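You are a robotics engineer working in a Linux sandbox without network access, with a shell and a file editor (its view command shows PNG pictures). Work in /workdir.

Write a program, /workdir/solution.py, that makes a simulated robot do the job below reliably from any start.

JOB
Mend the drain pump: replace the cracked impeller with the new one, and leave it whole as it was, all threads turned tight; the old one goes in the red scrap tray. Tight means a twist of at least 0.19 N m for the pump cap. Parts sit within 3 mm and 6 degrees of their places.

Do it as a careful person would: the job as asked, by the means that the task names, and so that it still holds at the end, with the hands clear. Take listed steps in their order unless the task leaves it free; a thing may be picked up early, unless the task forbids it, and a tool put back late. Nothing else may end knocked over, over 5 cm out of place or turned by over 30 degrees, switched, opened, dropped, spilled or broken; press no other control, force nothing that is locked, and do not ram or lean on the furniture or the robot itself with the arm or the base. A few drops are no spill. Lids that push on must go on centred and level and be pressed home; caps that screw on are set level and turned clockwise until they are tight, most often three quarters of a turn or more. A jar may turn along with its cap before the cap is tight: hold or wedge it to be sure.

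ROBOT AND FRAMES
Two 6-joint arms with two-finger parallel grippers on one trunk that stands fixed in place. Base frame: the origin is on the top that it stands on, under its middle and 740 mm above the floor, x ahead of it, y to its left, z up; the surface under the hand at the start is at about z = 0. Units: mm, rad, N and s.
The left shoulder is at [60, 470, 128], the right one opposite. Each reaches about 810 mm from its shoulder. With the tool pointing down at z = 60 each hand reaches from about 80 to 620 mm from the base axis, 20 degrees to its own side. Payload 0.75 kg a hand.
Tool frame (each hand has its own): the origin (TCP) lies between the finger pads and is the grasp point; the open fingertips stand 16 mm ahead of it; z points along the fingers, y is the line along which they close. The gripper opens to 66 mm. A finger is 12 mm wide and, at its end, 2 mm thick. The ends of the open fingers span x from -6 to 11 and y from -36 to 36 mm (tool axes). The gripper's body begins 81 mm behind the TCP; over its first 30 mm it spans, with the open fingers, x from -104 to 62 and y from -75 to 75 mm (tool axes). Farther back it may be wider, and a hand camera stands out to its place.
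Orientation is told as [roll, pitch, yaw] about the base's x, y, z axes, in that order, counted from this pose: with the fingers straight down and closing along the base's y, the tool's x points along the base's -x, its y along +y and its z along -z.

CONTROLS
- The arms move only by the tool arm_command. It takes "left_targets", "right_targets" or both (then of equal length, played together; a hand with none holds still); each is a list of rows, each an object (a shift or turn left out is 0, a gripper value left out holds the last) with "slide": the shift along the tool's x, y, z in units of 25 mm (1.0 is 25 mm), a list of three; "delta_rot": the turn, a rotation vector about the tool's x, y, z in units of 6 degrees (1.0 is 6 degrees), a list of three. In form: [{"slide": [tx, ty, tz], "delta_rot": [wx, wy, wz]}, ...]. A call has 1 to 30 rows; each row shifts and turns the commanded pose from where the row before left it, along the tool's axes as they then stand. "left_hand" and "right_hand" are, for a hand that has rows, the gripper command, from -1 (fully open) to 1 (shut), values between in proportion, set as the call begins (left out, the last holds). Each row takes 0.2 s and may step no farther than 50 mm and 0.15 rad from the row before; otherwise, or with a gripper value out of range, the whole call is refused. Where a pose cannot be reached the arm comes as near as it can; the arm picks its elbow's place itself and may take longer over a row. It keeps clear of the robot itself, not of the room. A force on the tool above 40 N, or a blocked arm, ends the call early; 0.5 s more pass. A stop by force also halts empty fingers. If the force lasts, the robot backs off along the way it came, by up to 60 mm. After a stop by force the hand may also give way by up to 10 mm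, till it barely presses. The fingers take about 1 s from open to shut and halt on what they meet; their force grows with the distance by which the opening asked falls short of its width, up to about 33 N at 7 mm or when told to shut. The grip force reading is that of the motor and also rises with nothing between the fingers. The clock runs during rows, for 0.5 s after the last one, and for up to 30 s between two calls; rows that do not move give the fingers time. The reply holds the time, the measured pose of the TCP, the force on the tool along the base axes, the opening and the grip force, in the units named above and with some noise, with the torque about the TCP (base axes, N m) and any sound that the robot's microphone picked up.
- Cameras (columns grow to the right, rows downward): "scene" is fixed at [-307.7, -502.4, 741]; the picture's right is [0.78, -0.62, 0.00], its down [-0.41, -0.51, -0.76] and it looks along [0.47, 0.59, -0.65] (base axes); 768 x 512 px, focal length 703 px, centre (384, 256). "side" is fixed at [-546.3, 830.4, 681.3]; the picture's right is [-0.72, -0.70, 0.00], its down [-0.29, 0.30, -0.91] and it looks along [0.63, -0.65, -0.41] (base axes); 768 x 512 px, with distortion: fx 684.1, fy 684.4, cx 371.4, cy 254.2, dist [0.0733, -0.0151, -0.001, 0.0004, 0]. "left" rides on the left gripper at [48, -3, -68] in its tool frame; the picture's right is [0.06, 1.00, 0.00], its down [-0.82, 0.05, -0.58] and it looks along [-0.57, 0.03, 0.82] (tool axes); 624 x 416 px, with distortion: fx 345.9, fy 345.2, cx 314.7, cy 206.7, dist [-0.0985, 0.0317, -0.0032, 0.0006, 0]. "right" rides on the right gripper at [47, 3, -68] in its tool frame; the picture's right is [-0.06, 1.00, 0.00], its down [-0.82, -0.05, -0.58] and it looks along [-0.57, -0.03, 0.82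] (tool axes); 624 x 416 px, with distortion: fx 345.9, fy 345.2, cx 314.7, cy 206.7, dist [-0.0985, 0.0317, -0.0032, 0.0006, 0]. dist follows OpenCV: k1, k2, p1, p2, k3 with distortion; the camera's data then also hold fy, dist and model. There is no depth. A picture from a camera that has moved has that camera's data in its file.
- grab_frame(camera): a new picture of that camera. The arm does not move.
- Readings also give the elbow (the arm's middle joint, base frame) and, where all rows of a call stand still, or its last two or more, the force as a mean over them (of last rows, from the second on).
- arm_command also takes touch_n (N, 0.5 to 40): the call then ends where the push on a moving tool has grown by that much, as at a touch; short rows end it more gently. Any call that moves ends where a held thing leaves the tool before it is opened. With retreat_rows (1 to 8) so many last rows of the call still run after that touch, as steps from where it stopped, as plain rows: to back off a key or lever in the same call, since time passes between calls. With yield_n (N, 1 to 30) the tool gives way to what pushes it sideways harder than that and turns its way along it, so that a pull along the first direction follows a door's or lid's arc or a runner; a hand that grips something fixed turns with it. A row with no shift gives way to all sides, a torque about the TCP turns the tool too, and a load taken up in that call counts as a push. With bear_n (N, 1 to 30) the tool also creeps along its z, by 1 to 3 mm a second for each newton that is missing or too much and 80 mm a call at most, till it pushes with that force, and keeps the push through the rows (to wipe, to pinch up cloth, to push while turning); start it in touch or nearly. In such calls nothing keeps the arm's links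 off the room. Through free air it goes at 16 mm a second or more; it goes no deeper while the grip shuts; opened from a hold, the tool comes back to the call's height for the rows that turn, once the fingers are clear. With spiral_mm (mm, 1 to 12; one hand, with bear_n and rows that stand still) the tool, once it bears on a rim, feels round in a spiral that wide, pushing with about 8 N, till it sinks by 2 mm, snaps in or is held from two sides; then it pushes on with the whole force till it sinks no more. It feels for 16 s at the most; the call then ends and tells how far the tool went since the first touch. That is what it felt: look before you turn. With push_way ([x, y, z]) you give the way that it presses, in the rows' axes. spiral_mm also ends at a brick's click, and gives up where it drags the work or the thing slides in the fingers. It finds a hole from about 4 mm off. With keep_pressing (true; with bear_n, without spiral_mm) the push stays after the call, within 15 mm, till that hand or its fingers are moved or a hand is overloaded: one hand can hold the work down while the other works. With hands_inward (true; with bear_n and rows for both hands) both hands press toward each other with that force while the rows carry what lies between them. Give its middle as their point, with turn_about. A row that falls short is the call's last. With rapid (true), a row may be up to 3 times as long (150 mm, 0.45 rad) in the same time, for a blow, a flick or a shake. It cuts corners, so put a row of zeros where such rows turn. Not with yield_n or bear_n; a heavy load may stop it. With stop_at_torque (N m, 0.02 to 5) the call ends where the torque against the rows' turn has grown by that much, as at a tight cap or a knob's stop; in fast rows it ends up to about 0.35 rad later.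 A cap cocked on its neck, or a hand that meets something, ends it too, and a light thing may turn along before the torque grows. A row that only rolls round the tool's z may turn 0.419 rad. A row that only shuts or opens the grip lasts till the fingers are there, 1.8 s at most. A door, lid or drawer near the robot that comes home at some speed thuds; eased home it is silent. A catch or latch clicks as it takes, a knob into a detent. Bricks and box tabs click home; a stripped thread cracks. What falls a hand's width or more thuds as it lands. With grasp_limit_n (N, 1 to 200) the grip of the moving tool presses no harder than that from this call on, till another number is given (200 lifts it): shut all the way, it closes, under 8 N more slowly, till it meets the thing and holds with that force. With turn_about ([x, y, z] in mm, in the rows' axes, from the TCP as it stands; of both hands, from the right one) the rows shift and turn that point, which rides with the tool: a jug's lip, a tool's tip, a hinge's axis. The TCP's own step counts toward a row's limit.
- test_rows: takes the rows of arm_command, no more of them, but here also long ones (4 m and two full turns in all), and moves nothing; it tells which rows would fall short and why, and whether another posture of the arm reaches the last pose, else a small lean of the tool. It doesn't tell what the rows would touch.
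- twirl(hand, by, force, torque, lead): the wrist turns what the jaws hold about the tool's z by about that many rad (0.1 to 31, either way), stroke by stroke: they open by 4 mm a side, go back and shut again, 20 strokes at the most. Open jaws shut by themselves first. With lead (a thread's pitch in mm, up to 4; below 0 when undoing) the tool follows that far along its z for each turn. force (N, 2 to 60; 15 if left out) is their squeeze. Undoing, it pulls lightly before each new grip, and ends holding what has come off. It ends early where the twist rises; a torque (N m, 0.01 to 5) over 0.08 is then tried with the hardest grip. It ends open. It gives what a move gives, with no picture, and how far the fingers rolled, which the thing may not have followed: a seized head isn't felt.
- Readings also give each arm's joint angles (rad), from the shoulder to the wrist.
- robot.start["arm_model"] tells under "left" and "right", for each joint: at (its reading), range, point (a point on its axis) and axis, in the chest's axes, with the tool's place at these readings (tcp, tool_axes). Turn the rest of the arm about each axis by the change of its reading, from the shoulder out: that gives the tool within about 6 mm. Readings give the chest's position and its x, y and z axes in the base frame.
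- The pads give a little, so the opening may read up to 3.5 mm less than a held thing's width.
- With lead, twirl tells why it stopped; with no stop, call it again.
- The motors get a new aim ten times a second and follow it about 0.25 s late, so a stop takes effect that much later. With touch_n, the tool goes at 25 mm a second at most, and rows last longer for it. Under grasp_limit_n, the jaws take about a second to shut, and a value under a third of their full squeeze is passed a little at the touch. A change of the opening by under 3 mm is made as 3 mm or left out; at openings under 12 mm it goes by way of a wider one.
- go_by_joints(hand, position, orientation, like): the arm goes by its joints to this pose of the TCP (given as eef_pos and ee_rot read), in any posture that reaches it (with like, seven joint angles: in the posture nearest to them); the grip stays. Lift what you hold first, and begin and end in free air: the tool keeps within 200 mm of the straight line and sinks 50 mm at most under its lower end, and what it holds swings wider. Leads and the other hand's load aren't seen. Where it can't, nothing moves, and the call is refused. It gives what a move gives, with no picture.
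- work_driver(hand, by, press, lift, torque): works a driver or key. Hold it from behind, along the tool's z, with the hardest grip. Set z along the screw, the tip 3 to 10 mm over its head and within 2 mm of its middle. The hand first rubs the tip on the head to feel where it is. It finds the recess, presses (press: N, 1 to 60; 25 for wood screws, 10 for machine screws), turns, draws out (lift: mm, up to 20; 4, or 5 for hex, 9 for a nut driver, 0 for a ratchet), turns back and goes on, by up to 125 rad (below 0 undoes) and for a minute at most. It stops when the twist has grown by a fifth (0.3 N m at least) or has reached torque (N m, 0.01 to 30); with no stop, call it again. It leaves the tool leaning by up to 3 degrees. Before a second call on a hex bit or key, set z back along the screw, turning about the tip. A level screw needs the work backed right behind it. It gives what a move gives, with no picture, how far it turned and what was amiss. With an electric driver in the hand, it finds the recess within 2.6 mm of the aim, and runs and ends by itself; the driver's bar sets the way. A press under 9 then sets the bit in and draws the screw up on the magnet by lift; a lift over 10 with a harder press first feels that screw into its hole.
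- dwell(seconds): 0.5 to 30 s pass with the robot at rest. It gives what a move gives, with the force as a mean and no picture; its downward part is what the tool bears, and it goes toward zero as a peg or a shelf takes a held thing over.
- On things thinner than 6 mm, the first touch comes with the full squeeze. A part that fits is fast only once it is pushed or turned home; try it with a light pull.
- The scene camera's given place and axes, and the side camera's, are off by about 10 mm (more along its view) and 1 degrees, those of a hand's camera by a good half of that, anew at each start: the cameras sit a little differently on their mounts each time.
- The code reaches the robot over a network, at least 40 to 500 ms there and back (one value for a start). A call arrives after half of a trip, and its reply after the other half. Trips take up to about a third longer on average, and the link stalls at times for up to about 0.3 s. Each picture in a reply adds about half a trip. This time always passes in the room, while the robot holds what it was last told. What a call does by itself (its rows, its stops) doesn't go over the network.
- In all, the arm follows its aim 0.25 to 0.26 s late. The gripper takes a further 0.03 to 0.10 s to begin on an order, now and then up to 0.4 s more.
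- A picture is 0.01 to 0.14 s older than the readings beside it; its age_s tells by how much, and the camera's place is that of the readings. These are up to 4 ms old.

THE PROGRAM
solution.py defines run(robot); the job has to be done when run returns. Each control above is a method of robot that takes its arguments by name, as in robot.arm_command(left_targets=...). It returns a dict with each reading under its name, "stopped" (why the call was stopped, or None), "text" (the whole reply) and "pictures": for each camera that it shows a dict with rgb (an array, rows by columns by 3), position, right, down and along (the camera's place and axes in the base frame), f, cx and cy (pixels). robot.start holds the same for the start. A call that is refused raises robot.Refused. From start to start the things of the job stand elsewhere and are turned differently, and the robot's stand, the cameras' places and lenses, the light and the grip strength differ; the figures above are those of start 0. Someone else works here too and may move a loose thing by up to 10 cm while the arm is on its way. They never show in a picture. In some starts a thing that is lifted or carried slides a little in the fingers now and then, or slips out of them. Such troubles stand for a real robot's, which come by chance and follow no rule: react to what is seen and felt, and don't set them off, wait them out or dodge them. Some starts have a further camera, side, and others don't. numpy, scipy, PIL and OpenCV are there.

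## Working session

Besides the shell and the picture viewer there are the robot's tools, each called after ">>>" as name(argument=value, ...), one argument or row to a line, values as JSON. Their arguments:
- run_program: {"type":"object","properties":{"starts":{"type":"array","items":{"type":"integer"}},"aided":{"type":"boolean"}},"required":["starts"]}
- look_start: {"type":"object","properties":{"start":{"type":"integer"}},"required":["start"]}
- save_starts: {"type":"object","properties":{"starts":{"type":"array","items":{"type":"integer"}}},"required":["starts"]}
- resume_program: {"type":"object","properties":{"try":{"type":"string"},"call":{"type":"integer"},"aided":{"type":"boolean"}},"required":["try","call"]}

Start 0 reads:
t: 0.0
left_eef_pos: [317.8, 153.4, 248.4]
left_ee_rot: [0.012, 0.01, -0.002]
left_wrist_force: [0.2, 0.8, -0.2]
left_ft_torque: [-0.02, -0.02, -0.03]
left_opening: 66.1
left_grip_force: 0.1
left_joint angles: [0.887, 0.185, 0.0, 1.265, 0.0, 1.709, 0.883]
left_elbow: [132.0, 382.0, 412.0]
right_eef_pos: [336.2, -107.2, 247.8]
right_ee_rot: [-0.012, 0.011, 0.007]
right_wrist_force: [0.0, -0.1, -0.7]
right_ft_torque: [0.04, -0.03, -0.02]
right_opening: 66.1
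right_grip_force: 0.1
right_joint angles: [0.92, 0.377, 0.0, 0.984, 0.002, 1.796, 0.913]
right_elbow: [161.1, -337.9, 384.9]
chest position: [0.2, 0.2, 127.9]
chest axes: [[1.0, 0.0004, 0.0], [-0.0004, 1.0, 0.0], [0.0, 0.0, 1.0]]
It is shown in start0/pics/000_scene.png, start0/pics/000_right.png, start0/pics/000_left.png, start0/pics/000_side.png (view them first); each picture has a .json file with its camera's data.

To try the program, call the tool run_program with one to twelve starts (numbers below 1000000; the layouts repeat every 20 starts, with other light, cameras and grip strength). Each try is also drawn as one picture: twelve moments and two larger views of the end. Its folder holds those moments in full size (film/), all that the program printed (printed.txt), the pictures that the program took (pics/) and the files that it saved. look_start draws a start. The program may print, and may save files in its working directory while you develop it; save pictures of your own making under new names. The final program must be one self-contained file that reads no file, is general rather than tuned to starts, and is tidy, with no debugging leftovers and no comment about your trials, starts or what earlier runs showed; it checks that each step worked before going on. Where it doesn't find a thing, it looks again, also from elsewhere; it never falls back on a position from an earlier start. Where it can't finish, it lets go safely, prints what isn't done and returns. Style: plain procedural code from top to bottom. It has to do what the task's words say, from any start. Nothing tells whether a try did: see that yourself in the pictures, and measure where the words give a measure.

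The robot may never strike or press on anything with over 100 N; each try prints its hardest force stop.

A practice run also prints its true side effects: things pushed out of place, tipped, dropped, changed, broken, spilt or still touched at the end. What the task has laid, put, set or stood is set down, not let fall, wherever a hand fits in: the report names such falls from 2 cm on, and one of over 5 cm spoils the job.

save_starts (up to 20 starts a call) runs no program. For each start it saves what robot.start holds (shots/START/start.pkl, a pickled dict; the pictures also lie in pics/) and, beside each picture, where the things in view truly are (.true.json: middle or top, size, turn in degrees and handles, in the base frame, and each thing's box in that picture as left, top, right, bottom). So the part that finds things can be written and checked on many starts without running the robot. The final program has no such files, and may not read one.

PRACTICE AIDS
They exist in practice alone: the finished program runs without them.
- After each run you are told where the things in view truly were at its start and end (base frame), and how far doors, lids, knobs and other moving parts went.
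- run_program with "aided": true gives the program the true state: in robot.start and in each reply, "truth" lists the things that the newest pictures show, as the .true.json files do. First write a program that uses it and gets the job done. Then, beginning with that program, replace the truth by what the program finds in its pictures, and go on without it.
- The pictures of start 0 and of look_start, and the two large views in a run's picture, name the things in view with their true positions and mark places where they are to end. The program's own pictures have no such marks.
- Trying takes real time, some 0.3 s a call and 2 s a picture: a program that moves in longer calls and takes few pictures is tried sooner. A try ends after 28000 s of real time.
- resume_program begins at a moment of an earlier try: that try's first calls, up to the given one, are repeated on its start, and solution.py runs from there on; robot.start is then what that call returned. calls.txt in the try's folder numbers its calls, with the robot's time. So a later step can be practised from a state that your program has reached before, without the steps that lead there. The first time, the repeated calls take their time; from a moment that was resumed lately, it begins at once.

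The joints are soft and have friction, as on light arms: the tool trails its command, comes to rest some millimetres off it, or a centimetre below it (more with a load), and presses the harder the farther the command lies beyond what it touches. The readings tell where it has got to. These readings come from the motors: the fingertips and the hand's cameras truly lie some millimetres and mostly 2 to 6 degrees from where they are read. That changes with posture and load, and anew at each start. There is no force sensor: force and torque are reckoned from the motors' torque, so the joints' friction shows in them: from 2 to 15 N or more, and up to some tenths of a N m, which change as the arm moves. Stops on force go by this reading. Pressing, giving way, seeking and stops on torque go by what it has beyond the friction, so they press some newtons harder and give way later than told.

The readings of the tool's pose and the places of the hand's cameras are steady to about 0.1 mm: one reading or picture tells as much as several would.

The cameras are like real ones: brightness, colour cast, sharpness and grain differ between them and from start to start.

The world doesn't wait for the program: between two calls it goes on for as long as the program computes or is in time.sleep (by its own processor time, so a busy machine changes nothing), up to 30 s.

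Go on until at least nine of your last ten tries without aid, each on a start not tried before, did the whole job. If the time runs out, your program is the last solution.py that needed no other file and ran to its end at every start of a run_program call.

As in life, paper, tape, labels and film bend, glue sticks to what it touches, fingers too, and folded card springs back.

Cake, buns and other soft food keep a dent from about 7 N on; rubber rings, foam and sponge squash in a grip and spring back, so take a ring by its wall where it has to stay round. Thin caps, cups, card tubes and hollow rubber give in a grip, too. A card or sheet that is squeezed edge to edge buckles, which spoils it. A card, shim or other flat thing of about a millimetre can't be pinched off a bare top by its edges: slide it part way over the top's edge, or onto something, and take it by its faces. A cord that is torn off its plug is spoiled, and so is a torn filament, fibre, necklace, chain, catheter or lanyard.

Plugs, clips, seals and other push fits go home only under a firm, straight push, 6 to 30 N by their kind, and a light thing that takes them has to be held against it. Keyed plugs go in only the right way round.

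```bash
cd /workdir; ls -laR . | head -60; cat start0/pics/*.json
```

```text
.:
total 16
drwxr-xr-x  4 agent agent 4096 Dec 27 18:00 .
drwxr-xr-x 22 root  root  4096 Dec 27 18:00 ..
drwxr-xr-x  2 agent agent 4096 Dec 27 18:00 pics
drwxr-xr-x  3 agent agent 4096 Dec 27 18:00 start0

./pics:
total 8
drwxr-xr-x 2 agent agent 4096 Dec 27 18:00 .
drwxr-xr-x 4 agent agent 4096 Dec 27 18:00 ..

./start0:
total 12
drwxr-xr-x 3 agent agent 4096 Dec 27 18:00 .
drwxr-xr-x 4 agent agent 4096 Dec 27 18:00 ..
drwxr-xr-x 2 agent agent 4096 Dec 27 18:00 pics

./start0/pics:
total 1764
drwxr-xr-x 2 agent agent   4096 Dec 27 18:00 .
drwxr-xr-x 3 agent agent   4096 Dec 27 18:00 ..
-rw-r--r-- 1 agent agent    274 Jan  1  1970 000_left.json
-rw-r--r-- 1 agent agent 319293 Jan  1  1970 000_left.png
-rw-r--r-- 1 agent agent    274 Jan  1  1970 000_right.json
-rw-r--r-- 1 agent agent 322250 Jan  1  1970 000_right.png
-rw-r--r-- 1 agent agent    197 Jan  1  1970 000_scene.json
-rw-r--r-- 1 agent agent 620579 Jan  1  1970 000_scene.png
-rw-r--r-- 1 agent agent    274 Jan  1  1970 000_side.json
-rw-r--r-- 1 agent agent 515426 Jan  1  1970 000_side.png
{"position": [271.0, 150.2, 316.7], "right": [-0.0573, 0.9983, 0.0119], "down": [0.8215, 0.0404, 0.5688], "along": [0.5674, 0.0423, -0.8224], "f": 345.9, "cx": 314.7, "cy": 206.7, "fy": 345.2, "dist": [-0.0985, 0.0317, -0.0032, 0.0006, 0], "model": "radial", "age_s": 0.074}{"position": [289.1, -103.8, 315.9], "right": [0.0524, 0.9985, -0.0124], "down": [0.8214, -0.0361, 0.5693], "along": [0.568, -0.0401, -0.822], "f": 345.9, "cx": 314.7, "cy": 206.7, "fy": 345.2, "dist": [-0.0985, 0.0317, -0.0032, 0.0006, 0], "model": "radial", "age_s": 0.09}{"position": [-307.7, -502.4, 741.0], "right": [0.7808, -0.6248, 0.0], "down": [-0.4064, -0.5078, -0.7596],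 "along": [0.4746, 0.5931, -0.6504], "f": 703.4, "cx": 384.0, "cy": 256.0, "age_s": 0.089}{"position": [-546.3, 830.4, 681.3], "right": [-0.7186, -0.6954, 0.0], "down": [-0.287, 0.2967, -0.9108], "along": [0.6334, -0.6546, -0.4128], "f": 684.1, "cx": 371.4, "cy": 254.2, "fy": 684.4, "dist": [0.0733, -0.0151, -0.001, 0.0004, 0], "model": "radial", "age_s": 0.105}
```

View /workdir/start0/pics/000_scene.png

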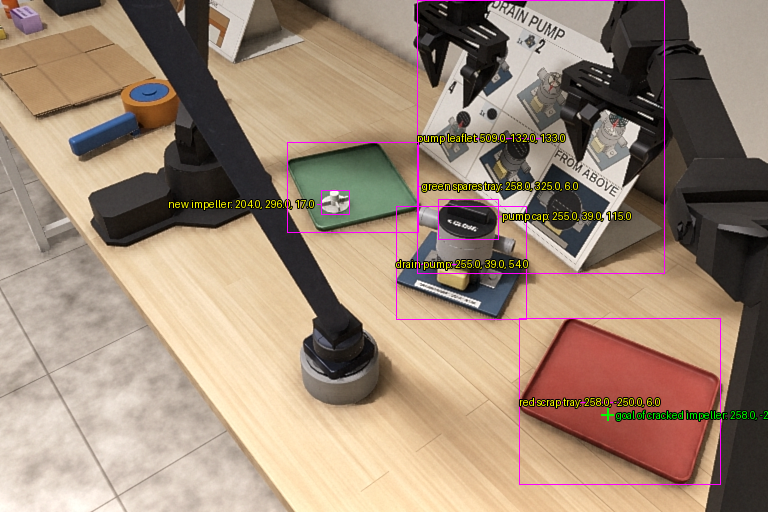

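View /workdir/start0/pics/000_right.png

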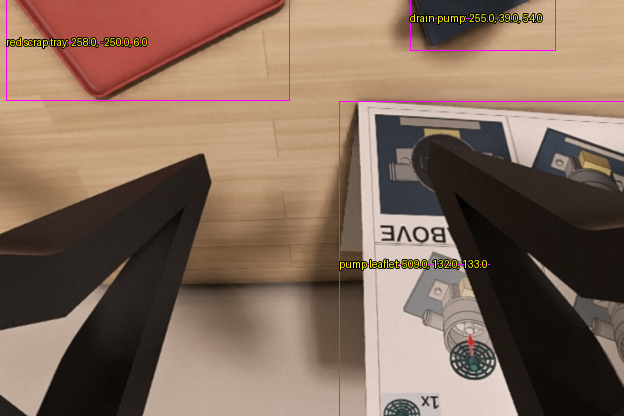

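View /workdir/start0/pics/000_left.png

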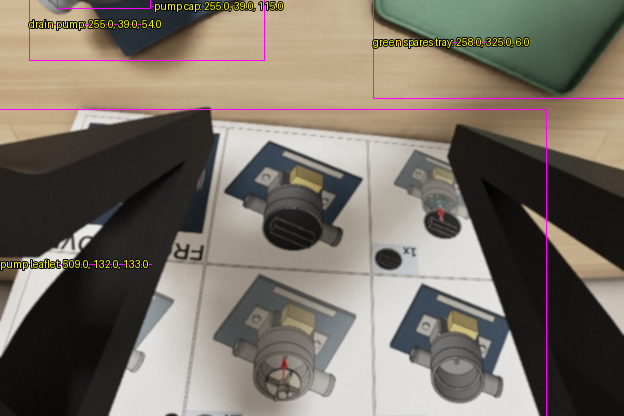

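View /workdir/start0/pics/000_side.png

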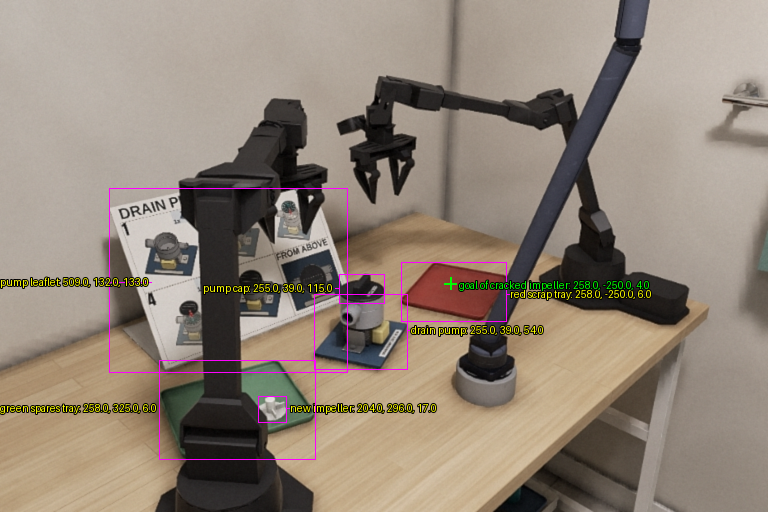

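>>> save_starts(
  starts=[0,1,2,3,4,5,6,7,8,9,10,11,12,13,14,15,16,17,18,19],
)

```text
shots/0: start.pkl, pics/000_scene.true.json, pics/000_right.true.json, pics/000_left.true.json, pics/000_side.true.json
shots/1: start.pkl, pics/000_scene.true.json, pics/000_right.true.json, pics/000_left.true.json, pics/000_side.true.json
shots/2: start.pkl, pics/000_scene.true.json, pics/000_right.true.json, pics/000_left.true.json, pics/000_side.true.json
shots/3: start.pkl, pics/000_scene.true.json, pics/000_right.true.json, pics/000_left.true.json, pics/000_side.true.json
shots/4: start.pkl, pics/000_scene.true.json, pics/000_right.true.json, pics/000_left.true.json, pics/000_side.true.json
shots/5: start.pkl, pics/000_scene.true.json, pics/000_right.true.json, pics/000_left.true.json, pics/000_side.true.json
shots/6: start.pkl, pics/000_scene.true.json, pics/000_right.true.json, pics/000_left.true.json, pics/000_side.true.json
shots/7: start.pkl, pics/000_scene.true.json, pics/000_right.true.json, pics/000_left.true.json, pics/000_side.true.json
shots/8: start.pkl, pics/000_scene.true.json, pics/000_right.true.json, pics/000_left.true.json, pics/000_side.true.json
shots/9: start.pkl, pics/000_scene.true.json, pics/000_right.true.json, pics/000_left.true.json, pics/000_side.true.json
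shots/10: start.pkl, pics/000_scene.true.json, pics/000_right.true.json, pics/000_left.true.json, pics/000_side.true.json
shots/11: start.pkl, pics/000_scene.true.json, pics/000_right.true.json, pics/000_left.true.json, pics/000_side.true.json
shots/12: start.pkl, pics/000_scene.true.json, pics/000_right.true.json, pics/000_left.true.json, pics/000_side.true.json
shots/13: start.pkl, pics/000_scene.true.json, pics/000_right.true.json, pics/000_left.true.json, pics/000_side.true.json
shots/14: start.pkl, pics/000_scene.true.json, pics/000_right.true.json, pics/000_left.true.json, pics/000_side.true.json
shots/15: start.pkl, pics/000_scene.true.json, pics/000_right.true.json, pics/000_left.true.json, pics/000_side.true.json
shots/16: start.pkl, pics/000_scene.true.json, pics/000_right.true.json, pics/000_left.true.json, pics/000_side.true.json
shots/17: start.pkl, pics/000_scene.true.json, pics/000_right.true.json, pics/000_left.true.json, pics/000_side.true.json
shots/18: start.pkl, pics/000_scene.true.json, pics/000_right.true.json, pics/000_left.true.json, pics/000_side.true.json
shots/19: start.pkl, pics/000_scene.true.json, pics/000_right.true.json, pics/000_left.true.json, pics/000_side.true.json
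```

```bash
cd /workdir; nproc; free -g; python3 -c "import cv2,scipy,numpy,PIL;print(cv2.__version__,scipy.__version__,numpy.__version__,PIL.__version__)"; python3 --version; pip list 2>/dev/null | head -50
```

```text
2
               total        used        free      shared  buff/cache   available
Mem:               3           0           3           0           0           3
Swap:              0           0           0
4.12.0 1.16.1 2.3.5 12.3.0
Python 3.13.15
```

```bash
cd /workdir; ls -R shots/0; cat shots/0/pics/000_scene.true.json; echo; python3 -c "
import pickle,pprint
s=pickle.load(open('shots/0/start.pkl','rb'))
for k,v in s.items():
    if k=='pictures':
        for c,p in v.items(): print(c,{a:(b.shape if a=='rgb' else b) for a,b in p.items()})
    else: print(k,repr(v))
"
```

```text
shots/0:
pics
start.pkl

shots/0/pics:
000_left.json
000_left.png
000_left.true.json
000_right.json
000_right.png
000_right.true.json
000_scene.json
000_scene.png
000_scene.true.json
000_side.json
000_side.png
000_side.true.json
{"time_s": 0.0, "things": [{"name": "drain pump", "centre": [255.0, 39.0, 54.0], "size": [160.0, 130.0, 108.0], "yaw": -66.0, "tilt": 0, "foot_top_z": [0.0, 108.0], "box": [396, 206, 526, 319]}, {"name": "new impeller", "centre": [204.0, 296.0, 17.0], "size": [48.0, 48.0, 26.0], "yaw": -108.0, "tilt": 0, "foot_top_z": [4.0, 30.0], "box": [321, 190, 349, 214]}, {"name": "pump cap", "centre": [255.0, 39.0, 115.0], "size": [84.0, 84.0, 34.0], "yaw": -66.0, "tilt": 0, "foot_top_z": [98.0, 132.0], "handles": [[255.0, 39.0, 123.0]], "box": [438, 199, 498, 239]}, {"name": "pump scrap", "top": [258.0, -250.0, 4.0], "size": [204.0, 174.0], "yaw": -70.0}, {"name": "pump leaflet", "centre": [509.0, 132.0, 133.0], "size": [420.0, 193.0, 265.0], "yaw": -95.0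, "tilt": 0, "foot_top_z": [0.0, 265.0], "box": [417, 0, 664, 273]}, {"name": "red scrap tray", "centre": [258.0, -250.0, 6.0], "size": [210.0, 180.0, 12.0], "yaw": -70.0, "tilt": 0, "foot_top_z": [0.0, 12.0], "box": [519, 318, 720, 484]}, {"name": "green spares tray", "centre": [258.0, 325.0, 6.0], "size": [210.0, 180.0, 12.0], "yaw": -108.0, "tilt": 0, "foot_top_z": [0.0, 12.0], "box": [287, 142, 418, 232]}]}
stopped None
text 't: 0.0\nleft_eef_pos: [317.8, 153.4, 248.4]\nleft_ee_rot: [0.012, 0.01, -0.002]\nleft_wrist_force: [0.2, 0.8, -0.2]\nleft_ft_torque: [-0.02, -0.02, -0.03]\nleft_opening: 66.1\nleft_grip_force: 0.1\nleft_joint angles: [0.887, 0.185, 0.0, 1.265, 0.0, 1.709, 0.883]\nleft_elbow: [132.0, 382.0, 412.0]\nright_eef_pos: [336.2, -107.2, 247.8]\nright_ee_rot: [-0.012, 0.011, 0.007]\nright_wrist_force: [0.0, -0.1, -0.7]\nright_ft_torque: [0.04, -0.03, -0.02]\nright_opening: 66.1\nright_grip_force: 0.1\nright_joint angles: [0.92, 0.377, 0.0, 0.984, 0.002, 1.796, 0.913]\nright_elbow: [161.1, -337.9, 384.9]\nchest position: [0.2, 0.2, 127.9]\nchest axes: [[1.0, 0.0004, 0.0], [-0.0004, 1.0, 0.0], [0.0, 0.0, 1.0]]'
t 0.0
left_eef_pos [317.8, 153.4, 248.4]
left_ee_rot [0.012, 0.01, -0.002]
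left_wrist_force [0.2, 0.8, -0.2]
left_ft_torque [-0.02, -0.02, -0.03]
left_opening 66.1
left_grip_force 0.1
left_joint angles [0.887, 0.185, 0.0, 1.265, 0.0, 1.709, 0.883]
left_elbow [132.0, 382.0, 412.0]
right_eef_pos [336.2, -107.2, 247.8]
right_ee_rot [-0.012, 0.011, 0.007]
right_wrist_force [0.0, -0.1, -0.7]
right_ft_torque [0.04, -0.03, -0.02]
right_opening 66.1
right_grip_force 0.1
right_joint angles [0.92, 0.377, 0.0, 0.984, 0.002, 1.796, 0.913]
right_elbow [161.1, -337.9, 384.9]
chest position [0.2, 0.2, 127.9]
chest axes [[1.0, 0.0004, 0.0], [-0.0004, 1.0, 0.0], [0.0, 0.0, 1.0]]
scene {'position': array([-307.7, -502.4,  741. ]), 'right': array([ 0.7808, -0.6248,  0.    ]), 'down': array([-0.4064, -0.5078, -0.7596]), 'along': array([ 0.4746,  0.5931, -0.6504]), 'f': 703.4, 'cx': 384.0, 'cy': 256.0, 'age_s': 0.089, 'rgb': (512, 768, 3)}
right {'position': array([ 289.1, -103.8,  315.9]), 'right': array([ 0.0524,  0.9985, -0.0124]), 'down': array([ 0.8214, -0.0361,  0.5693]), 'along': array([ 0.568 , -0.0401, -0.822 ]), 'f': 345.9, 'cx': 314.7, 'cy': 206.7, 'fy': 345.2, 'dist': array([-0.0985,  0.0317, -0.0032,  0.0006,  0.    ]), 'model': 'radial', 'age_s': 0.09, 'rgb': (416, 624, 3)}
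left {'position': array([271. , 150.2, 316.7]), 'right': array([-0.0573,  0.9983,  0.0119]), 'down': array([0.8215, 0.0404, 0.5688]), 'along': array([ 0.5674,  0.0423, -0.8224]), 'f': 345.9, 'cx': 314.7, 'cy': 206.7, 'fy': 345.2, 'dist': array([-0.0985,  0.0317, -0.0032,  0.0006,  0.    ]), 'model': 'radial', 'age_s': 0.074, 'rgb': (416, 624, 3)}
side {'position': array([-546.3,  830.4,  681.3]), 'right': array([-0.7186, -0.6954,  0.    ]), 'down': array([-0.287 ,  0.2967, -0.9108]), 'along': array([ 0.6334, -0.6546, -0.4128]), 'f': 684.1, 'cx': 371.4, 'cy': 254.2, 'fy': 684.4, 'dist': array([ 0.0733, -0.0151, -0.001 ,  0.0004,  0.    ]), 'model': 'radial', 'age_s': 0.105, 'rgb': (512, 768, 3)}
arm_model {'left': {'at': [0.88715, 0.18518, 0.0, 1.26501, 0.00087, 1.70798, 0.88349], 'range': [[-3.05433, 3.05433], [-1.81514, 1.22173], [0.0, 0.0], [0.03491, 3.10669], [-3.05433, 3.05433], [-1.8326, 2.19911], [-3.05433, 3.05433]], 'point': [[60.0, 470.0, -48.0], [60.0, 470.0, 0.0], [60.0, 470.0, 0.0], [131.9, 381.8, 283.9], [257.3, 227.9, 308.0], [320.0, 150.9, 320.1], [318.8, 152.2, 215.3]], 'axis': [[0.0, 0.0, -1.0], [0.7752, 0.6317, 0.0], [0.0, 0.0, 0.0], [0.7752, 0.6317, 0.0], [-0.6271, 0.7696, -0.1204], [0.7753, 0.6316, -0.0008], [0.0111, -0.0123, 0.9999]], 'slides': [False, False, False, False, False, False, False], 'tcp': [317.8, 153.4, 120.3], 'tool_axes': [[-0.9999, 0.0028, 0.0103], [0.0029, 0.9999, 0.0123], [-0.0103, 0.0123, -0.9999]]}, 'right': {'at': [0.91926, 0.37647, 0.0, 0.98506, 0.00157, 1.79559, 0.91193], 'range': [[-3.05433, 3.05433], [-1.81514, 1.22173], [0.0, 0.0], [0.03491, 3.10669], [-3.05433, 3.05433], [-1.8326, 2.19911], [-3.05433, 3.05433]], 'point': [[60.0, -470.0, -48.0], [60.0, -470.0, 0.0], [60.0, -470.0, 0.0], [160.5, -338.3, 257.1], [279.1, -182.7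, 298.7], [338.4, -105.0, 319.5], [337.3, -106.1, 214.8]], 'axis': [[0.0, 0.0, 1.0], [-0.7951, 0.6065, 0.0], [0.0, 0.0, 0.0], [-0.7951, 0.6065, 0.0], [0.5932, 0.7777, 0.2078], [-0.7953, 0.6062, 0.0015], [-0.0105, -0.0114, -0.9999]], 'slides': [False, False, False, False, False, False, False], 'tcp': [336.4, -107.2, 119.8], 'tool_axes': [[-0.9999, -0.0067, 0.0098], [-0.0068, 0.9999, -0.0113], [-0.0097, -0.0114, -0.9999]]}}
```

```bash
cd /workdir; python3 -c "
import json,pickle
for i in range(20):
    d={}
    for c in ['scene','side','left','right']:
        t=json.load(open(f'shots/{i}/pics/000_{c}.true.json'))
        if i==0 and c=='scene': print(type(t))
        for o in (t if isinstance(t,list) else t['things']): d[o['name']]=o
    s=pickle.load(open(f'shots/{i}/start.pkl','rb'))
    print(i, s['left_eef_pos'], s['right_eef_pos'], s['pictures']['scene']['position'], list(s['pictures']))
    for k,o in d.items(): print('    ',{a:b for a,b in o.items() if a!='box'})
"
```

```text
<class 'dict'>
0 [317.8, 153.4, 248.4] [336.2, -107.2, 247.8] [-307.7 -502.4  741. ] ['scene', 'right', 'left', 'side']
     {'name': 'drain pump', 'centre': [255.0, 39.0, 54.0], 'size': [160.0, 130.0, 108.0], 'yaw': -66.0, 'tilt': 0, 'foot_top_z': [0.0, 108.0]}
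     {'name': 'new impeller', 'centre': [204.0, 296.0, 17.0], 'size': [48.0, 48.0, 26.0], 'yaw': -108.0, 'tilt': 0, 'foot_top_z': [4.0, 30.0]}
     {'name': 'pump cap', 'centre': [255.0, 39.0, 115.0], 'size': [84.0, 84.0, 34.0], 'yaw': -66.0, 'tilt': 0, 'foot_top_z': [98.0, 132.0], 'handles': [[255.0, 39.0, 123.0]]}
     {'name': 'pump scrap', 'top': [258.0, -250.0, 4.0], 'size': [204.0, 174.0], 'yaw': -70.0}
     {'name': 'pump leaflet', 'centre': [509.0, 132.0, 133.0], 'size': [420.0, 193.0, 265.0], 'yaw': -95.0, 'tilt': 0, 'foot_top_z': [0.0, 265.0]}
     {'name': 'red scrap tray', 'centre': [258.0, -250.0, 6.0], 'size': [210.0, 180.0, 12.0], 'yaw': -70.0, 'tilt': 0, 'foot_top_z': [0.0, 12.0]}
     {'name': 'green spares tray', 'centre': [258.0, 325.0, 6.0], 'size': [210.0, 180.0, 12.0], 'yaw': -108.0, 'tilt': 0, 'foot_top_z': [0.0, 12.0]}
1 [321.9, 144.3, 248.0] [329.7, -125.7, 269.0] [-133.5  466.3  794.9] ['scene', 'right', 'left', 'side']
     {'name': 'drain pump', 'centre': [309.0, 20.0, 54.0], 'size': [160.0, 130.0, 108.0], 'yaw': -109.0, 'tilt': 0, 'foot_top_z': [0.0, 108.0]}
     {'name': 'new impeller', 'centre': [209.0, 259.0, 17.0], 'size': [48.0, 48.0, 26.0], 'yaw': -77.0, 'tilt': 0, 'foot_top_z': [4.0, 30.0]}
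     {'name': 'pump cap', 'centre': [309.0, 20.0, 115.0], 'size': [84.0, 84.0, 34.0], 'yaw': -109.0, 'tilt': 0, 'foot_top_z': [98.0, 132.0], 'handles': [[309.0, 20.0, 123.0]]}
     {'name': 'pump scrap', 'top': [269.0, -226.0, 4.0], 'size': [204.0, 174.0], 'yaw': -80.0}
     {'name': 'pump leaflet', 'centre': [530.0, 65.0, 133.0], 'size': [420.0, 193.0, 265.0], 'yaw': -85.0, 'tilt': 0, 'foot_top_z': [0.0, 265.0]}
     {'name': 'red scrap tray', 'centre': [269.0, -226.0, 6.0], 'size': [210.0, 180.0, 12.0], 'yaw': -80.0, 'tilt': 0, 'foot_top_z': [0.0, 12.0]}
     {'name': 'green spares tray', 'centre': [240.0, 312.0, 6.0], 'size': [210.0, 180.0, 12.0], 'yaw': -77.0, 'tilt': 0, 'foot_top_z': [0.0, 12.0]}
2 [358.5, 320.8, 283.0] [287.7, -23.5, 247.4] [-228.9 -495.8  658.9] ['scene', 'right', 'left', 'side']
     {'name': 'drain pump', 'centre': [365.0, 91.0, 54.0], 'size': [160.0, 130.0, 108.0], 'yaw': -53.0, 'tilt': 0, 'foot_top_z': [0.0, 108.0]}
     {'name': 'new impeller', 'centre': [247.0, 313.0, 17.0], 'size': [48.0, 48.0, 26.0], 'yaw': -82.0, 'tilt': 0, 'foot_top_z': [4.0, 30.0]}
     {'name': 'pump cap', 'centre': [365.0, 91.0, 115.0], 'size': [84.0, 84.0, 34.0], 'yaw': -53.0, 'tilt': 0, 'foot_top_z': [98.0, 132.0], 'handles': [[365.0, 91.0, 123.0]]}
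     {'name': 'pump scrap', 'top': [339.0, -165.0, 4.0], 'size': [204.0, 174.0], 'yaw': -94.0}
     {'name': 'red scrap tray', 'centre': [339.0, -165.0, 6.0], 'size': [210.0, 180.0, 12.0], 'yaw': -94.0, 'tilt': 0, 'foot_top_z': [0.0, 12.0]}
     {'name': 'green spares tray', 'centre': [283.0, 363.0, 6.0], 'size': [210.0, 180.0, 12.0], 'yaw': -82.0, 'tilt': 0, 'foot_top_z': [0.0, 12.0]}
     {'name': 'pump leaflet', 'centre': [587.0, 83.0, 133.0], 'size': [420.0, 193.0, 265.0], 'yaw': -89.0, 'tilt': 0, 'foot_top_z': [0.0, 265.0]}
3 [312.7, 163.8, 273.5] [331.3, -120.0, 247.7] [-367.5  388.3  615.3] ['scene', 'right', 'left', 'side']
     {'name': 'drain pump', 'centre': [156.0, 1.0, 54.0], 'size': [160.0, 130.0, 108.0], 'yaw': -70.0, 'tilt': 0, 'foot_top_z': [0.0, 108.0]}
     {'name': 'new impeller', 'centre': [215.0, 206.0, 17.0], 'size': [48.0, 48.0, 26.0], 'yaw': -80.0, 'tilt': 0, 'foot_top_z': [4.0, 30.0]}
     {'name': 'pump cap', 'centre': [156.0, 1.0, 115.0], 'size': [84.0, 84.0, 34.0], 'yaw': -70.0, 'tilt': 0, 'foot_top_z': [98.0, 132.0], 'handles': [[156.0, 1.0, 123.0]]}
     {'name': 'pump scrap', 'top': [260.0, -230.0, 4.0], 'size': [204.0, 174.0], 'yaw': -93.0}
     {'name': 'red scrap tray', 'centre': [260.0, -230.0, 6.0], 'size': [210.0, 180.0, 12.0], 'yaw': -93.0, 'tilt': 0, 'foot_top_z': [0.0, 12.0]}
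     {'name': 'pump leaflet', 'centre': [506.0, 64.0, 133.0], 'size': [420.0, 193.0, 265.0], 'yaw': -81.0, 'tilt': 0, 'foot_top_z': [0.0, 265.0]}
     {'name': 'green spares tray', 'centre': [249.0, 257.0, 6.0], 'size': [210.0, 180.0, 12.0], 'yaw': -80.0, 'tilt': 0, 'foot_top_z': [0.0, 12.0]}
4 [306.4, 176.3, 248.8] [326.4, -133.4, 248.2] [ -41.  -462.   893.1] ['scene', 'right', 'left', 'side']
     {'name': 'drain pump', 'centre': [288.0, 7.0, 54.0], 'size': [160.0, 130.0, 108.0], 'yaw': -90.0, 'tilt': 0, 'foot_top_z': [0.0, 108.0]}
     {'name': 'new impeller', 'centre': [311.0, 255.0, 17.0], 'size': [48.0, 48.0, 26.0], 'yaw': -90.0, 'tilt': 0, 'foot_top_z': [4.0, 30.0]}
     {'name': 'pump cap', 'centre': [288.0, 7.0, 115.0], 'size': [84.0, 84.0, 34.0], 'yaw': -90.0, 'tilt': 0, 'foot_top_z': [98.0, 132.0], 'handles': [[288.0, 7.0, 123.0]]}
     {'name': 'pump scrap', 'top': [403.0, -242.0, 4.0], 'size': [204.0, 174.0], 'yaw': -86.0}
     {'name': 'green spares tray', 'centre': [353.0, 300.0, 6.0], 'size': [210.0, 180.0, 12.0], 'yaw': -90.0, 'tilt': 0, 'foot_top_z': [0.0, 12.0]}
     {'name': 'red scrap tray', 'centre': [403.0, -242.0, 6.0], 'size': [210.0, 180.0, 12.0], 'yaw': -86.0, 'tilt': 0, 'foot_top_z': [0.0, 12.0]}
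     {'name': 'pump leaflet', 'centre': [589.0, 125.0, 133.0], 'size': [420.0, 193.0, 265.0], 'yaw': -90.0, 'tilt': 0, 'foot_top_z': [0.0, 265.0]}
5 [330.5, 255.4, 249.1] [345.1, -73.6, 247.5] [-232.1 -431.5  761.4] ['scene', 'right', 'left', 'side']
     {'name': 'drain pump', 'centre': [367.0, 80.0, 54.0], 'size': [160.0, 130.0, 108.0], 'yaw': -87.0, 'tilt': 0, 'foot_top_z': [0.0, 108.0]}
     {'name': 'new impeller', 'centre': [238.0, 362.0, 17.0], 'size': [48.0, 48.0, 26.0], 'yaw': -126.0, 'tilt': 0, 'foot_top_z': [4.0, 30.0]}
     {'name': 'pump cap', 'centre': [367.0, 80.0, 115.0], 'size': [84.0, 84.0, 34.0], 'yaw': -87.0, 'tilt': 0, 'foot_top_z': [98.0, 132.0], 'handles': [[367.0, 80.0, 123.0]]}
     {'name': 'pump scrap', 'top': [334.0, -191.0, 4.0], 'size': [204.0, 174.0], 'yaw': -83.0}
     {'name': 'red scrap tray', 'centre': [334.0, -191.0, 6.0], 'size': [210.0, 180.0, 12.0], 'yaw': -83.0, 'tilt': 0, 'foot_top_z': [0.0, 12.0]}
     {'name': 'green spares tray', 'centre': [299.0, 373.0, 6.0], 'size': [210.0, 180.0, 12.0], 'yaw': -126.0, 'tilt': 0, 'foot_top_z': [0.0, 12.0]}
     {'name': 'pump leaflet', 'centre': [591.0, 150.0, 133.0], 'size': [420.0, 193.0, 265.0], 'yaw': -93.0, 'tilt': 0, 'foot_top_z': [0.0, 265.0]}
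6 [394.9, 433.0, 297.9] [300.7, -469.8, 325.1] [-302.9  530.1 1227.5] ['scene', 'right', 'left', 'side']
     {'name': 'drain pump', 'centre': [196.0, 98.0, 54.0], 'size': [160.0, 130.0, 108.0], 'yaw': -111.0, 'tilt': 0, 'foot_top_z': [0.0, 108.0]}
     {'name': 'new impeller', 'centre': [236.0, 327.0, 17.0], 'size': [48.0, 48.0, 26.0], 'yaw': -116.0, 'tilt': 0, 'foot_top_z': [4.0, 30.0]}
     {'name': 'pump cap', 'centre': [196.0, 98.0, 115.0], 'size': [84.0, 84.0, 34.0], 'yaw': -111.0, 'tilt': 0, 'foot_top_z': [98.0, 132.0], 'handles': [[196.0, 98.0, 123.0]]}
     {'name': 'pump scrap', 'top': [335.0, -175.0, 4.0], 'size': [204.0, 174.0], 'yaw': -104.0}
     {'name': 'green spares tray', 'centre': [293.0, 349.0, 6.0], 'size': [210.0, 180.0, 12.0], 'yaw': -116.0, 'tilt': 0, 'foot_top_z': [0.0, 12.0]}
     {'name': 'pump leaflet', 'centre': [597.0, 106.0, 133.0], 'size': [420.0, 193.0, 265.0], 'yaw': -90.0, 'tilt': 0, 'foot_top_z': [0.0, 265.0]}
     {'name': 'red scrap tray', 'centre': [335.0, -175.0, 6.0], 'size': [210.0, 180.0, 12.0], 'yaw': -104.0, 'tilt': 0, 'foot_top_z': [0.0, 12.0]}
7 [303.5, 181.9, 293.4] [330.7, -123.3, 247.7] [-346.6 -562.3 1093.2] ['scene', 'right', 'left', 'side']
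     {'name': 'drain pump', 'centre': [316.0, 45.0, 54.0], 'size': [160.0, 130.0, 108.0], 'yaw': -64.0, 'tilt': 0, 'foot_top_z': [0.0, 108.0]}
     {'name': 'new impeller', 'centre': [209.0, 229.0, 17.0], 'size': [48.0, 48.0, 26.0], 'yaw': -82.0, 'tilt': 0, 'foot_top_z': [4.0, 30.0]}
     {'name': 'pump cap', 'centre': [316.0, 45.0, 115.0], 'size': [84.0, 84.0, 34.0], 'yaw': -64.0, 'tilt': 0, 'foot_top_z': [98.0, 132.0], 'handles': [[316.0, 45.0, 123.0]]}
     {'name': 'pump scrap', 'top': [311.0, -183.0, 4.0], 'size': [204.0, 174.0], 'yaw': -86.0}
     {'name': 'red scrap tray', 'centre': [311.0, -183.0, 6.0], 'size': [210.0, 180.0, 12.0], 'yaw': -86.0, 'tilt': 0, 'foot_top_z': [0.0, 12.0]}
     {'name': 'pump leaflet', 'centre': [530.0, -63.0, 133.0], 'size': [420.0, 193.0, 265.0], 'yaw': -88.0, 'tilt': 0, 'foot_top_z': [0.0, 265.0]}
     {'name': 'green spares tray', 'centre': [245.0, 279.0, 6.0], 'size': [210.0, 180.0, 12.0], 'yaw': -82.0, 'tilt': 0, 'foot_top_z': [0.0, 12.0]}
8 [327.5, 131.4, 248.1] [308.2, -170.4, 295.9] [-271.4  564.6 1120.7] ['scene', 'right', 'left', 'side']
     {'name': 'drain pump', 'centre': [284.0, -7.0, 54.0], 'size': [160.0, 130.0, 108.0], 'yaw': -116.0, 'tilt': 0, 'foot_top_z': [0.0, 108.0]}
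     {'name': 'new impeller', 'centre': [243.0, 195.0, 17.0], 'size': [48.0, 48.0, 26.0], 'yaw': -88.0, 'tilt': 0, 'foot_top_z': [4.0, 30.0]}
     {'name': 'pump cap', 'centre': [284.0, -7.0, 115.0], 'size': [84.0, 84.0, 34.0], 'yaw': -116.0, 'tilt': 0, 'foot_top_z': [98.0, 132.0], 'handles': [[284.0, -7.0, 123.0]]}
     {'name': 'pump scrap', 'top': [369.0, -286.0, 4.0], 'size': [204.0, 174.0], 'yaw': -102.0}
     {'name': 'green spares tray', 'centre': [283.0, 242.0, 6.0], 'size': [210.0, 180.0, 12.0], 'yaw': -88.0, 'tilt': 0, 'foot_top_z': [0.0, 12.0]}
     {'name': 'pump leaflet', 'centre': [551.0, 89.0, 133.0], 'size': [420.0, 193.0, 265.0], 'yaw': -95.0, 'tilt': 0, 'foot_top_z': [0.0, 265.0]}
     {'name': 'red scrap tray', 'centre': [369.0, -286.0, 6.0], 'size': [210.0, 180.0, 12.0], 'yaw': -102.0, 'tilt': 0, 'foot_top_z': [0.0, 12.0]}
9 [336.5, 104.5, 247.4] [323.6, -141.2, 272.0] [-315.  -436.2  771.4] ['scene', 'right', 'left', 'side']
     {'name': 'drain pump', 'centre': [215.0, -2.0, 54.0], 'size': [160.0, 130.0, 108.0], 'yaw': -67.0, 'tilt': 0, 'foot_top_z': [0.0, 108.0]}
     {'name': 'new impeller', 'centre': [158.0, 187.0, 17.0], 'size': [48.0, 48.0, 26.0], 'yaw': -95.0, 'tilt': 0, 'foot_top_z': [4.0, 30.0]}
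     {'name': 'pump cap', 'centre': [215.0, -2.0, 115.0], 'size': [84.0, 84.0, 34.0], 'yaw': -67.0, 'tilt': 0, 'foot_top_z': [98.0, 132.0], 'handles': [[215.0, -2.0, 123.0]]}
     {'name': 'pump scrap', 'top': [232.0, -235.0, 4.0], 'size': [204.0, 174.0], 'yaw': -85.0}
     {'name': 'pump leaflet', 'centre': [465.0, -125.0, 133.0], 'size': [420.0, 193.0, 265.0], 'yaw': -95.0, 'tilt': 0, 'foot_top_z': [0.0, 265.0]}
     {'name': 'red scrap tray', 'centre': [232.0, -235.0, 6.0], 'size': [210.0, 180.0, 12.0], 'yaw': -85.0, 'tilt': 0, 'foot_top_z': [0.0, 12.0]}
     {'name': 'green spares tray', 'centre': [204.0, 229.0, 6.0], 'size': [210.0, 180.0, 12.0], 'yaw': -95.0, 'tilt': 0, 'foot_top_z': [0.0, 12.0]}
10 [314.5, 160.2, 248.2] [334.5, -110.9, 247.5] [-88.6 423.9 856.1] ['scene', 'right', 'left', 'side']
     {'name': 'drain pump', 'centre': [245.0, 39.0, 54.0], 'size': [160.0, 130.0, 108.0], 'yaw': -122.0, 'tilt': 0, 'foot_top_z': [0.0, 108.0]}
     {'name': 'new impeller', 'centre': [198.0, 253.0, 17.0], 'size': [48.0, 48.0, 26.0], 'yaw': -92.0, 'tilt': 0, 'foot_top_z': [4.0, 30.0]}
     {'name': 'pump cap', 'centre': [245.0, 39.0, 115.0], 'size': [84.0, 84.0, 34.0], 'yaw': -122.0, 'tilt': 0, 'foot_top_z': [98.0, 132.0], 'handles': [[245.0, 39.0, 123.0]]}
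     {'name': 'pump scrap', 'top': [266.0, -224.0, 4.0], 'size': [204.0, 174.0], 'yaw': -72.0}
     {'name': 'pump leaflet', 'centre': [524.0, -64.0, 133.0], 'size': [420.0, 193.0, 265.0], 'yaw': -86.0, 'tilt': 0, 'foot_top_z': [0.0, 265.0]}
     {'name': 'red scrap tray', 'centre': [266.0, -224.0, 6.0], 'size': [210.0, 180.0, 12.0], 'yaw': -72.0, 'tilt': 0, 'foot_top_z': [0.0, 12.0]}
     {'name': 'green spares tray', 'centre': [241.0, 296.0, 6.0], 'size': [210.0, 180.0, 12.0], 'yaw': -92.0, 'tilt': 0, 'foot_top_z': [0.0, 12.0]}
11 [318.6, 151.7, 248.1] [266.6, -110.4, 293.6] [-566.3  806.3 1307.7] ['scene', 'right', 'left', 'side']
     {'name': 'drain pump', 'centre': [247.0, 6.0, 54.0], 'size': [160.0, 130.0, 108.0], 'yaw': -147.0, 'tilt': 0, 'foot_top_z': [0.0, 108.0]}
     {'name': 'new impeller', 'centre': [229.0, 235.0, 17.0], 'size': [48.0, 48.0, 26.0], 'yaw': -102.0, 'tilt': 0, 'foot_top_z': [4.0, 30.0]}
     {'name': 'pump cap', 'centre': [247.0, 6.0, 115.0], 'size': [84.0, 84.0, 34.0], 'yaw': -147.0, 'tilt': 0, 'foot_top_z': [98.0, 132.0], 'handles': [[247.0, 6.0, 123.0]]}
     {'name': 'pump scrap', 'top': [306.0, -264.0, 4.0], 'size': [204.0, 174.0], 'yaw': -76.0}
     {'name': 'green spares tray', 'centre': [280.0, 270.0, 6.0], 'size': [210.0, 180.0, 12.0], 'yaw': -102.0, 'tilt': 0, 'foot_top_z': [0.0, 12.0]}
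     {'name': 'red scrap tray', 'centre': [306.0, -264.0, 6.0], 'size': [210.0, 180.0, 12.0], 'yaw': -76.0, 'tilt': 0, 'foot_top_z': [0.0, 12.0]}
     {'name': 'pump leaflet', 'centre': [555.0, -104.0, 133.0], 'size': [420.0, 193.0, 265.0], 'yaw': -89.0, 'tilt': 0, 'foot_top_z': [0.0, 265.0]}
12 [305.7, 177.2, 280.4] [278.2, -76.1, 289.1] [-88.3 429.8 882.3] ['scene', 'right', 'left', 'side']
     {'name': 'drain pump', 'centre': [359.0, 14.0, 54.0], 'size': [160.0, 130.0, 108.0], 'yaw': -95.0, 'tilt': 0, 'foot_top_z': [0.0, 108.0]}
     {'name': 'new impeller', 'centre': [209.0, 279.0, 17.0], 'size': [48.0, 48.0, 26.0], 'yaw': -122.0, 'tilt': 0, 'foot_top_z': [4.0, 30.0]}
     {'name': 'pump cap', 'centre': [359.0, 14.0, 115.0], 'size': [84.0, 84.0, 34.0], 'yaw': -95.0, 'tilt': 0, 'foot_top_z': [98.0, 132.0], 'handles': [[359.0, 14.0, 123.0]]}
     {'name': 'pump scrap', 'top': [314.0, -234.0, 4.0], 'size': [204.0, 174.0], 'yaw': -90.0}
     {'name': 'green spares tray', 'centre': [268.0, 294.0, 6.0], 'size': [210.0, 180.0, 12.0], 'yaw': -122.0, 'tilt': 0, 'foot_top_z': [0.0, 12.0]}
     {'name': 'red scrap tray', 'centre': [314.0, -234.0, 6.0], 'size': [210.0, 180.0, 12.0], 'yaw': -90.0, 'tilt': 0, 'foot_top_z': [0.0, 12.0]}
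     {'name': 'pump leaflet', 'centre': [542.0, 40.0, 133.0], 'size': [420.0, 193.0, 265.0], 'yaw': -90.0, 'tilt': 0, 'foot_top_z': [0.0, 265.0]}
13 [350.4, 227.1, 248.9] [284.9, -49.0, 280.5] [230.6 874.9 970.1] ['scene', 'right', 'left', 'side']
     {'name': 'drain pump', 'centre': [302.0, 57.0, 54.0], 'size': [160.0, 130.0, 108.0], 'yaw': -101.0, 'tilt': 0, 'foot_top_z': [0.0, 108.0]}
     {'name': 'new impeller', 'centre': [299.0, 258.0, 17.0], 'size': [48.0, 48.0, 26.0], 'yaw': -77.0, 'tilt': 0, 'foot_top_z': [4.0, 30.0]}
     {'name': 'pump cap', 'centre': [302.0, 57.0, 115.0], 'size': [84.0, 84.0, 34.0], 'yaw': -101.0, 'tilt': 0, 'foot_top_z': [98.0, 132.0], 'handles': [[302.0, 57.0, 123.0]]}
     {'name': 'pump scrap', 'top': [340.0, -225.0, 4.0], 'size': [204.0, 174.0], 'yaw': -74.0}
     {'name': 'green spares tray', 'centre': [330.0, 312.0, 6.0], 'size': [210.0, 180.0, 12.0], 'yaw': -77.0, 'tilt': 0, 'foot_top_z': [0.0, 12.0]}
     {'name': 'red scrap tray', 'centre': [340.0, -225.0, 6.0], 'size': [210.0, 180.0, 12.0], 'yaw': -74.0, 'tilt': 0, 'foot_top_z': [0.0, 12.0]}
     {'name': 'pump leaflet', 'centre': [631.0, 113.0, 133.0], 'size': [420.0, 193.0, 265.0], 'yaw': -89.0, 'tilt': 0, 'foot_top_z': [0.0, 265.0]}
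14 [317.4, 154.0, 248.2] [345.7, -68.7, 246.8] [-353.   421.1  652.6] ['scene', 'right', 'left', 'side']
     {'name': 'drain pump', 'centre': [211.0, 38.0, 54.0], 'size': [160.0, 130.0, 108.0], 'yaw': -55.0, 'tilt': 0, 'foot_top_z': [0.0, 108.0]}
     {'name': 'new impeller', 'centre': [192.0, 230.0, 17.0], 'size': [48.0, 48.0, 26.0], 'yaw': -90.0, 'tilt': 0, 'foot_top_z': [4.0, 30.0]}
     {'name': 'pump cap', 'centre': [211.0, 38.0, 115.0], 'size': [84.0, 84.0, 34.0], 'yaw': -55.0, 'tilt': 0, 'foot_top_z': [98.0, 132.0], 'handles': [[211.0, 38.0, 123.0]]}
     {'name': 'pump scrap', 'top': [300.0, -208.0, 4.0], 'size': [204.0, 174.0], 'yaw': -90.0}
     {'name': 'pump leaflet', 'centre': [516.0, 5.0, 133.0], 'size': [420.0, 193.0, 265.0], 'yaw': -86.0, 'tilt': 0, 'foot_top_z': [0.0, 265.0]}
     {'name': 'red scrap tray', 'centre': [300.0, -208.0, 6.0], 'size': [210.0, 180.0, 12.0], 'yaw': -90.0, 'tilt': 0, 'foot_top_z': [0.0, 12.0]}
     {'name': 'green spares tray', 'centre': [234.0, 275.0, 6.0], 'size': [210.0, 180.0, 12.0], 'yaw': -90.0, 'tilt': 0, 'foot_top_z': [0.0, 12.0]}
15 [331.7, 120.1, 274.0] [311.5, -164.8, 248.7] [-199.   436.5  722.1] ['scene', 'right', 'left', 'side']
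     {'name': 'drain pump', 'centre': [391.0, -13.0, 54.0], 'size': [160.0, 130.0, 108.0], 'yaw': -100.0, 'tilt': 0, 'foot_top_z': [0.0, 108.0]}
     {'name': 'new impeller', 'centre': [266.0, 242.0, 17.0], 'size': [48.0, 48.0, 26.0], 'yaw': -102.0, 'tilt': 0, 'foot_top_z': [4.0, 30.0]}
     {'name': 'pump cap', 'centre': [391.0, -13.0, 115.0], 'size': [84.0, 84.0, 34.0], 'yaw': -100.0, 'tilt': 0, 'foot_top_z': [98.0, 132.0], 'handles': [[391.0, -13.0, 123.0]]}
     {'name': 'pump scrap', 'top': [323.0, -287.0, 4.0], 'size': [204.0, 174.0], 'yaw': -98.0}
     {'name': 'red scrap tray', 'centre': [323.0, -287.0, 6.0], 'size': [210.0, 180.0, 12.0], 'yaw': -98.0, 'tilt': 0, 'foot_top_z': [0.0, 12.0]}
     {'name': 'green spares tray', 'centre': [316.0, 277.0, 6.0], 'size': [210.0, 180.0, 12.0], 'yaw': -102.0, 'tilt': 0, 'foot_top_z': [0.0, 12.0]}
     {'name': 'pump leaflet', 'centre': [600.0, -71.0, 133.0], 'size': [420.0, 193.0, 265.0], 'yaw': -90.0, 'tilt': 0, 'foot_top_z': [0.0, 265.0]}
16 [321.7, 146.2, 283.5] [329.9, -123.7, 272.1] [-309.8  426.   788.6] ['scene', 'right', 'left', 'side']
     {'name': 'drain pump', 'centre': [251.0, 26.0, 54.0], 'size': [160.0, 130.0, 108.0], 'yaw': -109.0, 'tilt': 0, 'foot_top_z': [0.0, 108.0]}
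     {'name': 'new impeller', 'centre': [178.0, 279.0, 17.0], 'size': [48.0, 48.0, 26.0], 'yaw': -105.0, 'tilt': 0, 'foot_top_z': [4.0, 30.0]}
     {'name': 'pump cap', 'centre': [251.0, 26.0, 115.0], 'size': [84.0, 84.0, 34.0], 'yaw': -109.0, 'tilt': 0, 'foot_top_z': [98.0, 132.0], 'handles': [[251.0, 26.0, 123.0]]}
     {'name': 'pump scrap', 'top': [294.0, -230.0, 4.0], 'size': [204.0, 174.0], 'yaw': -92.0}
     {'name': 'pump leaflet', 'centre': [488.0, 115.0, 133.0], 'size': [420.0, 193.0, 265.0], 'yaw': -88.0, 'tilt': 0, 'foot_top_z': [0.0, 265.0]}
     {'name': 'red scrap tray', 'centre': [294.0, -230.0, 6.0], 'size': [210.0, 180.0, 12.0], 'yaw': -92.0, 'tilt': 0, 'foot_top_z': [0.0, 12.0]}
     {'name': 'green spares tray', 'centre': [231.0, 311.0, 6.0], 'size': [210.0, 180.0, 12.0], 'yaw': -105.0, 'tilt': 0, 'foot_top_z': [0.0, 12.0]}
17 [344.0, 77.9, 247.2] [318.6, -152.4, 270.2] [-461.7  603.5  895.8] ['scene', 'right', 'left', 'side']
     {'name': 'drain pump', 'centre': [315.0, -18.0, 54.0], 'size': [160.0, 130.0, 108.0], 'yaw': -100.0, 'tilt': 0, 'foot_top_z': [0.0, 108.0]}
     {'name': 'new impeller', 'centre': [256.0, 175.0, 17.0], 'size': [48.0, 48.0, 26.0], 'yaw': -86.0, 'tilt': 0, 'foot_top_z': [4.0, 30.0]}
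     {'name': 'pump cap', 'centre': [315.0, -18.0, 115.0], 'size': [84.0, 84.0, 34.0], 'yaw': -100.0, 'tilt': 0, 'foot_top_z': [98.0, 132.0], 'handles': [[315.0, -18.0, 123.0]]}
     {'name': 'pump scrap', 'top': [362.0, -294.0, 4.0], 'size': [204.0, 174.0], 'yaw': -81.0}
     {'name': 'pump leaflet', 'centre': [526.0, 54.0, 133.0], 'size': [420.0, 193.0, 265.0], 'yaw': -88.0, 'tilt': 0, 'foot_top_z': [0.0, 265.0]}
     {'name': 'green spares tray', 'centre': [295.0, 223.0, 6.0], 'size': [210.0, 180.0, 12.0], 'yaw': -86.0, 'tilt': 0, 'foot_top_z': [0.0, 12.0]}
     {'name': 'red scrap tray', 'centre': [362.0, -294.0, 6.0], 'size': [210.0, 180.0, 12.0], 'yaw': -81.0, 'tilt': 0, 'foot_top_z': [0.0, 12.0]}
18 [329.4, 125.8, 276.3] [317.4, -153.3, 247.8] [-197.4  456.   695.8] ['scene', 'right', 'left', 'side']
     {'name': 'drain pump', 'centre': [206.0, -10.0, 54.0], 'size': [160.0, 130.0, 108.0], 'yaw': -47.0, 'tilt': 0, 'foot_top_z': [0.0, 108.0]}
     {'name': 'new impeller', 'centre': [215.0, 183.0, 17.0], 'size': [48.0, 48.0, 26.0], 'yaw': -75.0, 'tilt': 0, 'foot_top_z': [4.0, 30.0]}
     {'name': 'pump cap', 'centre': [206.0, -10.0, 115.0], 'size': [84.0, 84.0, 34.0], 'yaw': -47.0, 'tilt': 0, 'foot_top_z': [98.0, 132.0], 'handles': [[206.0, -10.0, 123.0]]}
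     {'name': 'pump scrap', 'top': [265.0, -279.0, 4.0], 'size': [204.0, 174.0], 'yaw': -85.0}
     {'name': 'red scrap tray', 'centre': [265.0, -279.0, 6.0], 'size': [210.0, 180.0, 12.0], 'yaw': -85.0, 'tilt': 0, 'foot_top_z': [0.0, 12.0]}
     {'name': 'pump leaflet', 'centre': [520.0, -17.0, 133.0], 'size': [420.0, 193.0, 265.0], 'yaw': -92.0, 'tilt': 0, 'foot_top_z': [0.0, 265.0]}
     {'name': 'green spares tray', 'centre': [244.0, 238.0, 6.0], 'size': [210.0, 180.0, 12.0], 'yaw': -75.0, 'tilt': 0, 'foot_top_z': [0.0, 12.0]}
19 [323.6, 141.6, 247.9] [317.9, -153.8, 287.6] [-290.4 -602.5  642.3] ['scene', 'right', 'left', 'side']
     {'name': 'drain pump', 'centre': [190.0, 3.0, 54.0], 'size': [160.0, 130.0, 108.0], 'yaw': -127.0, 'tilt': 0, 'foot_top_z': [0.0, 108.0]}
     {'name': 'new impeller', 'centre': [266.0, 218.0, 17.0], 'size': [48.0, 48.0, 26.0], 'yaw': -82.0, 'tilt': 0, 'foot_top_z': [4.0, 30.0]}
     {'name': 'pump cap', 'centre': [190.0, 3.0, 115.0], 'size': [84.0, 84.0, 34.0], 'yaw': -127.0, 'tilt': 0, 'foot_top_z': [98.0, 132.0], 'handles': [[190.0, 3.0, 123.0]]}
     {'name': 'pump scrap', 'top': [328.0, -263.0, 4.0], 'size': [204.0, 174.0], 'yaw': -90.0}
     {'name': 'green spares tray', 'centre': [302.0, 268.0, 6.0], 'size': [210.0, 180.0, 12.0], 'yaw': -82.0, 'tilt': 0, 'foot_top_z': [0.0, 12.0]}
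     {'name': 'red scrap tray', 'centre': [328.0, -263.0, 6.0], 'size': [210.0, 180.0, 12.0], 'yaw': -90.0, 'tilt': 0, 'foot_top_z': [0.0, 12.0]}
     {'name': 'pump leaflet', 'centre': [549.0, -69.0, 133.0], 'size': [420.0, 193.0, 265.0], 'yaw': -95.0, 'tilt': 0, 'foot_top_z': [0.0, 265.0]}
```

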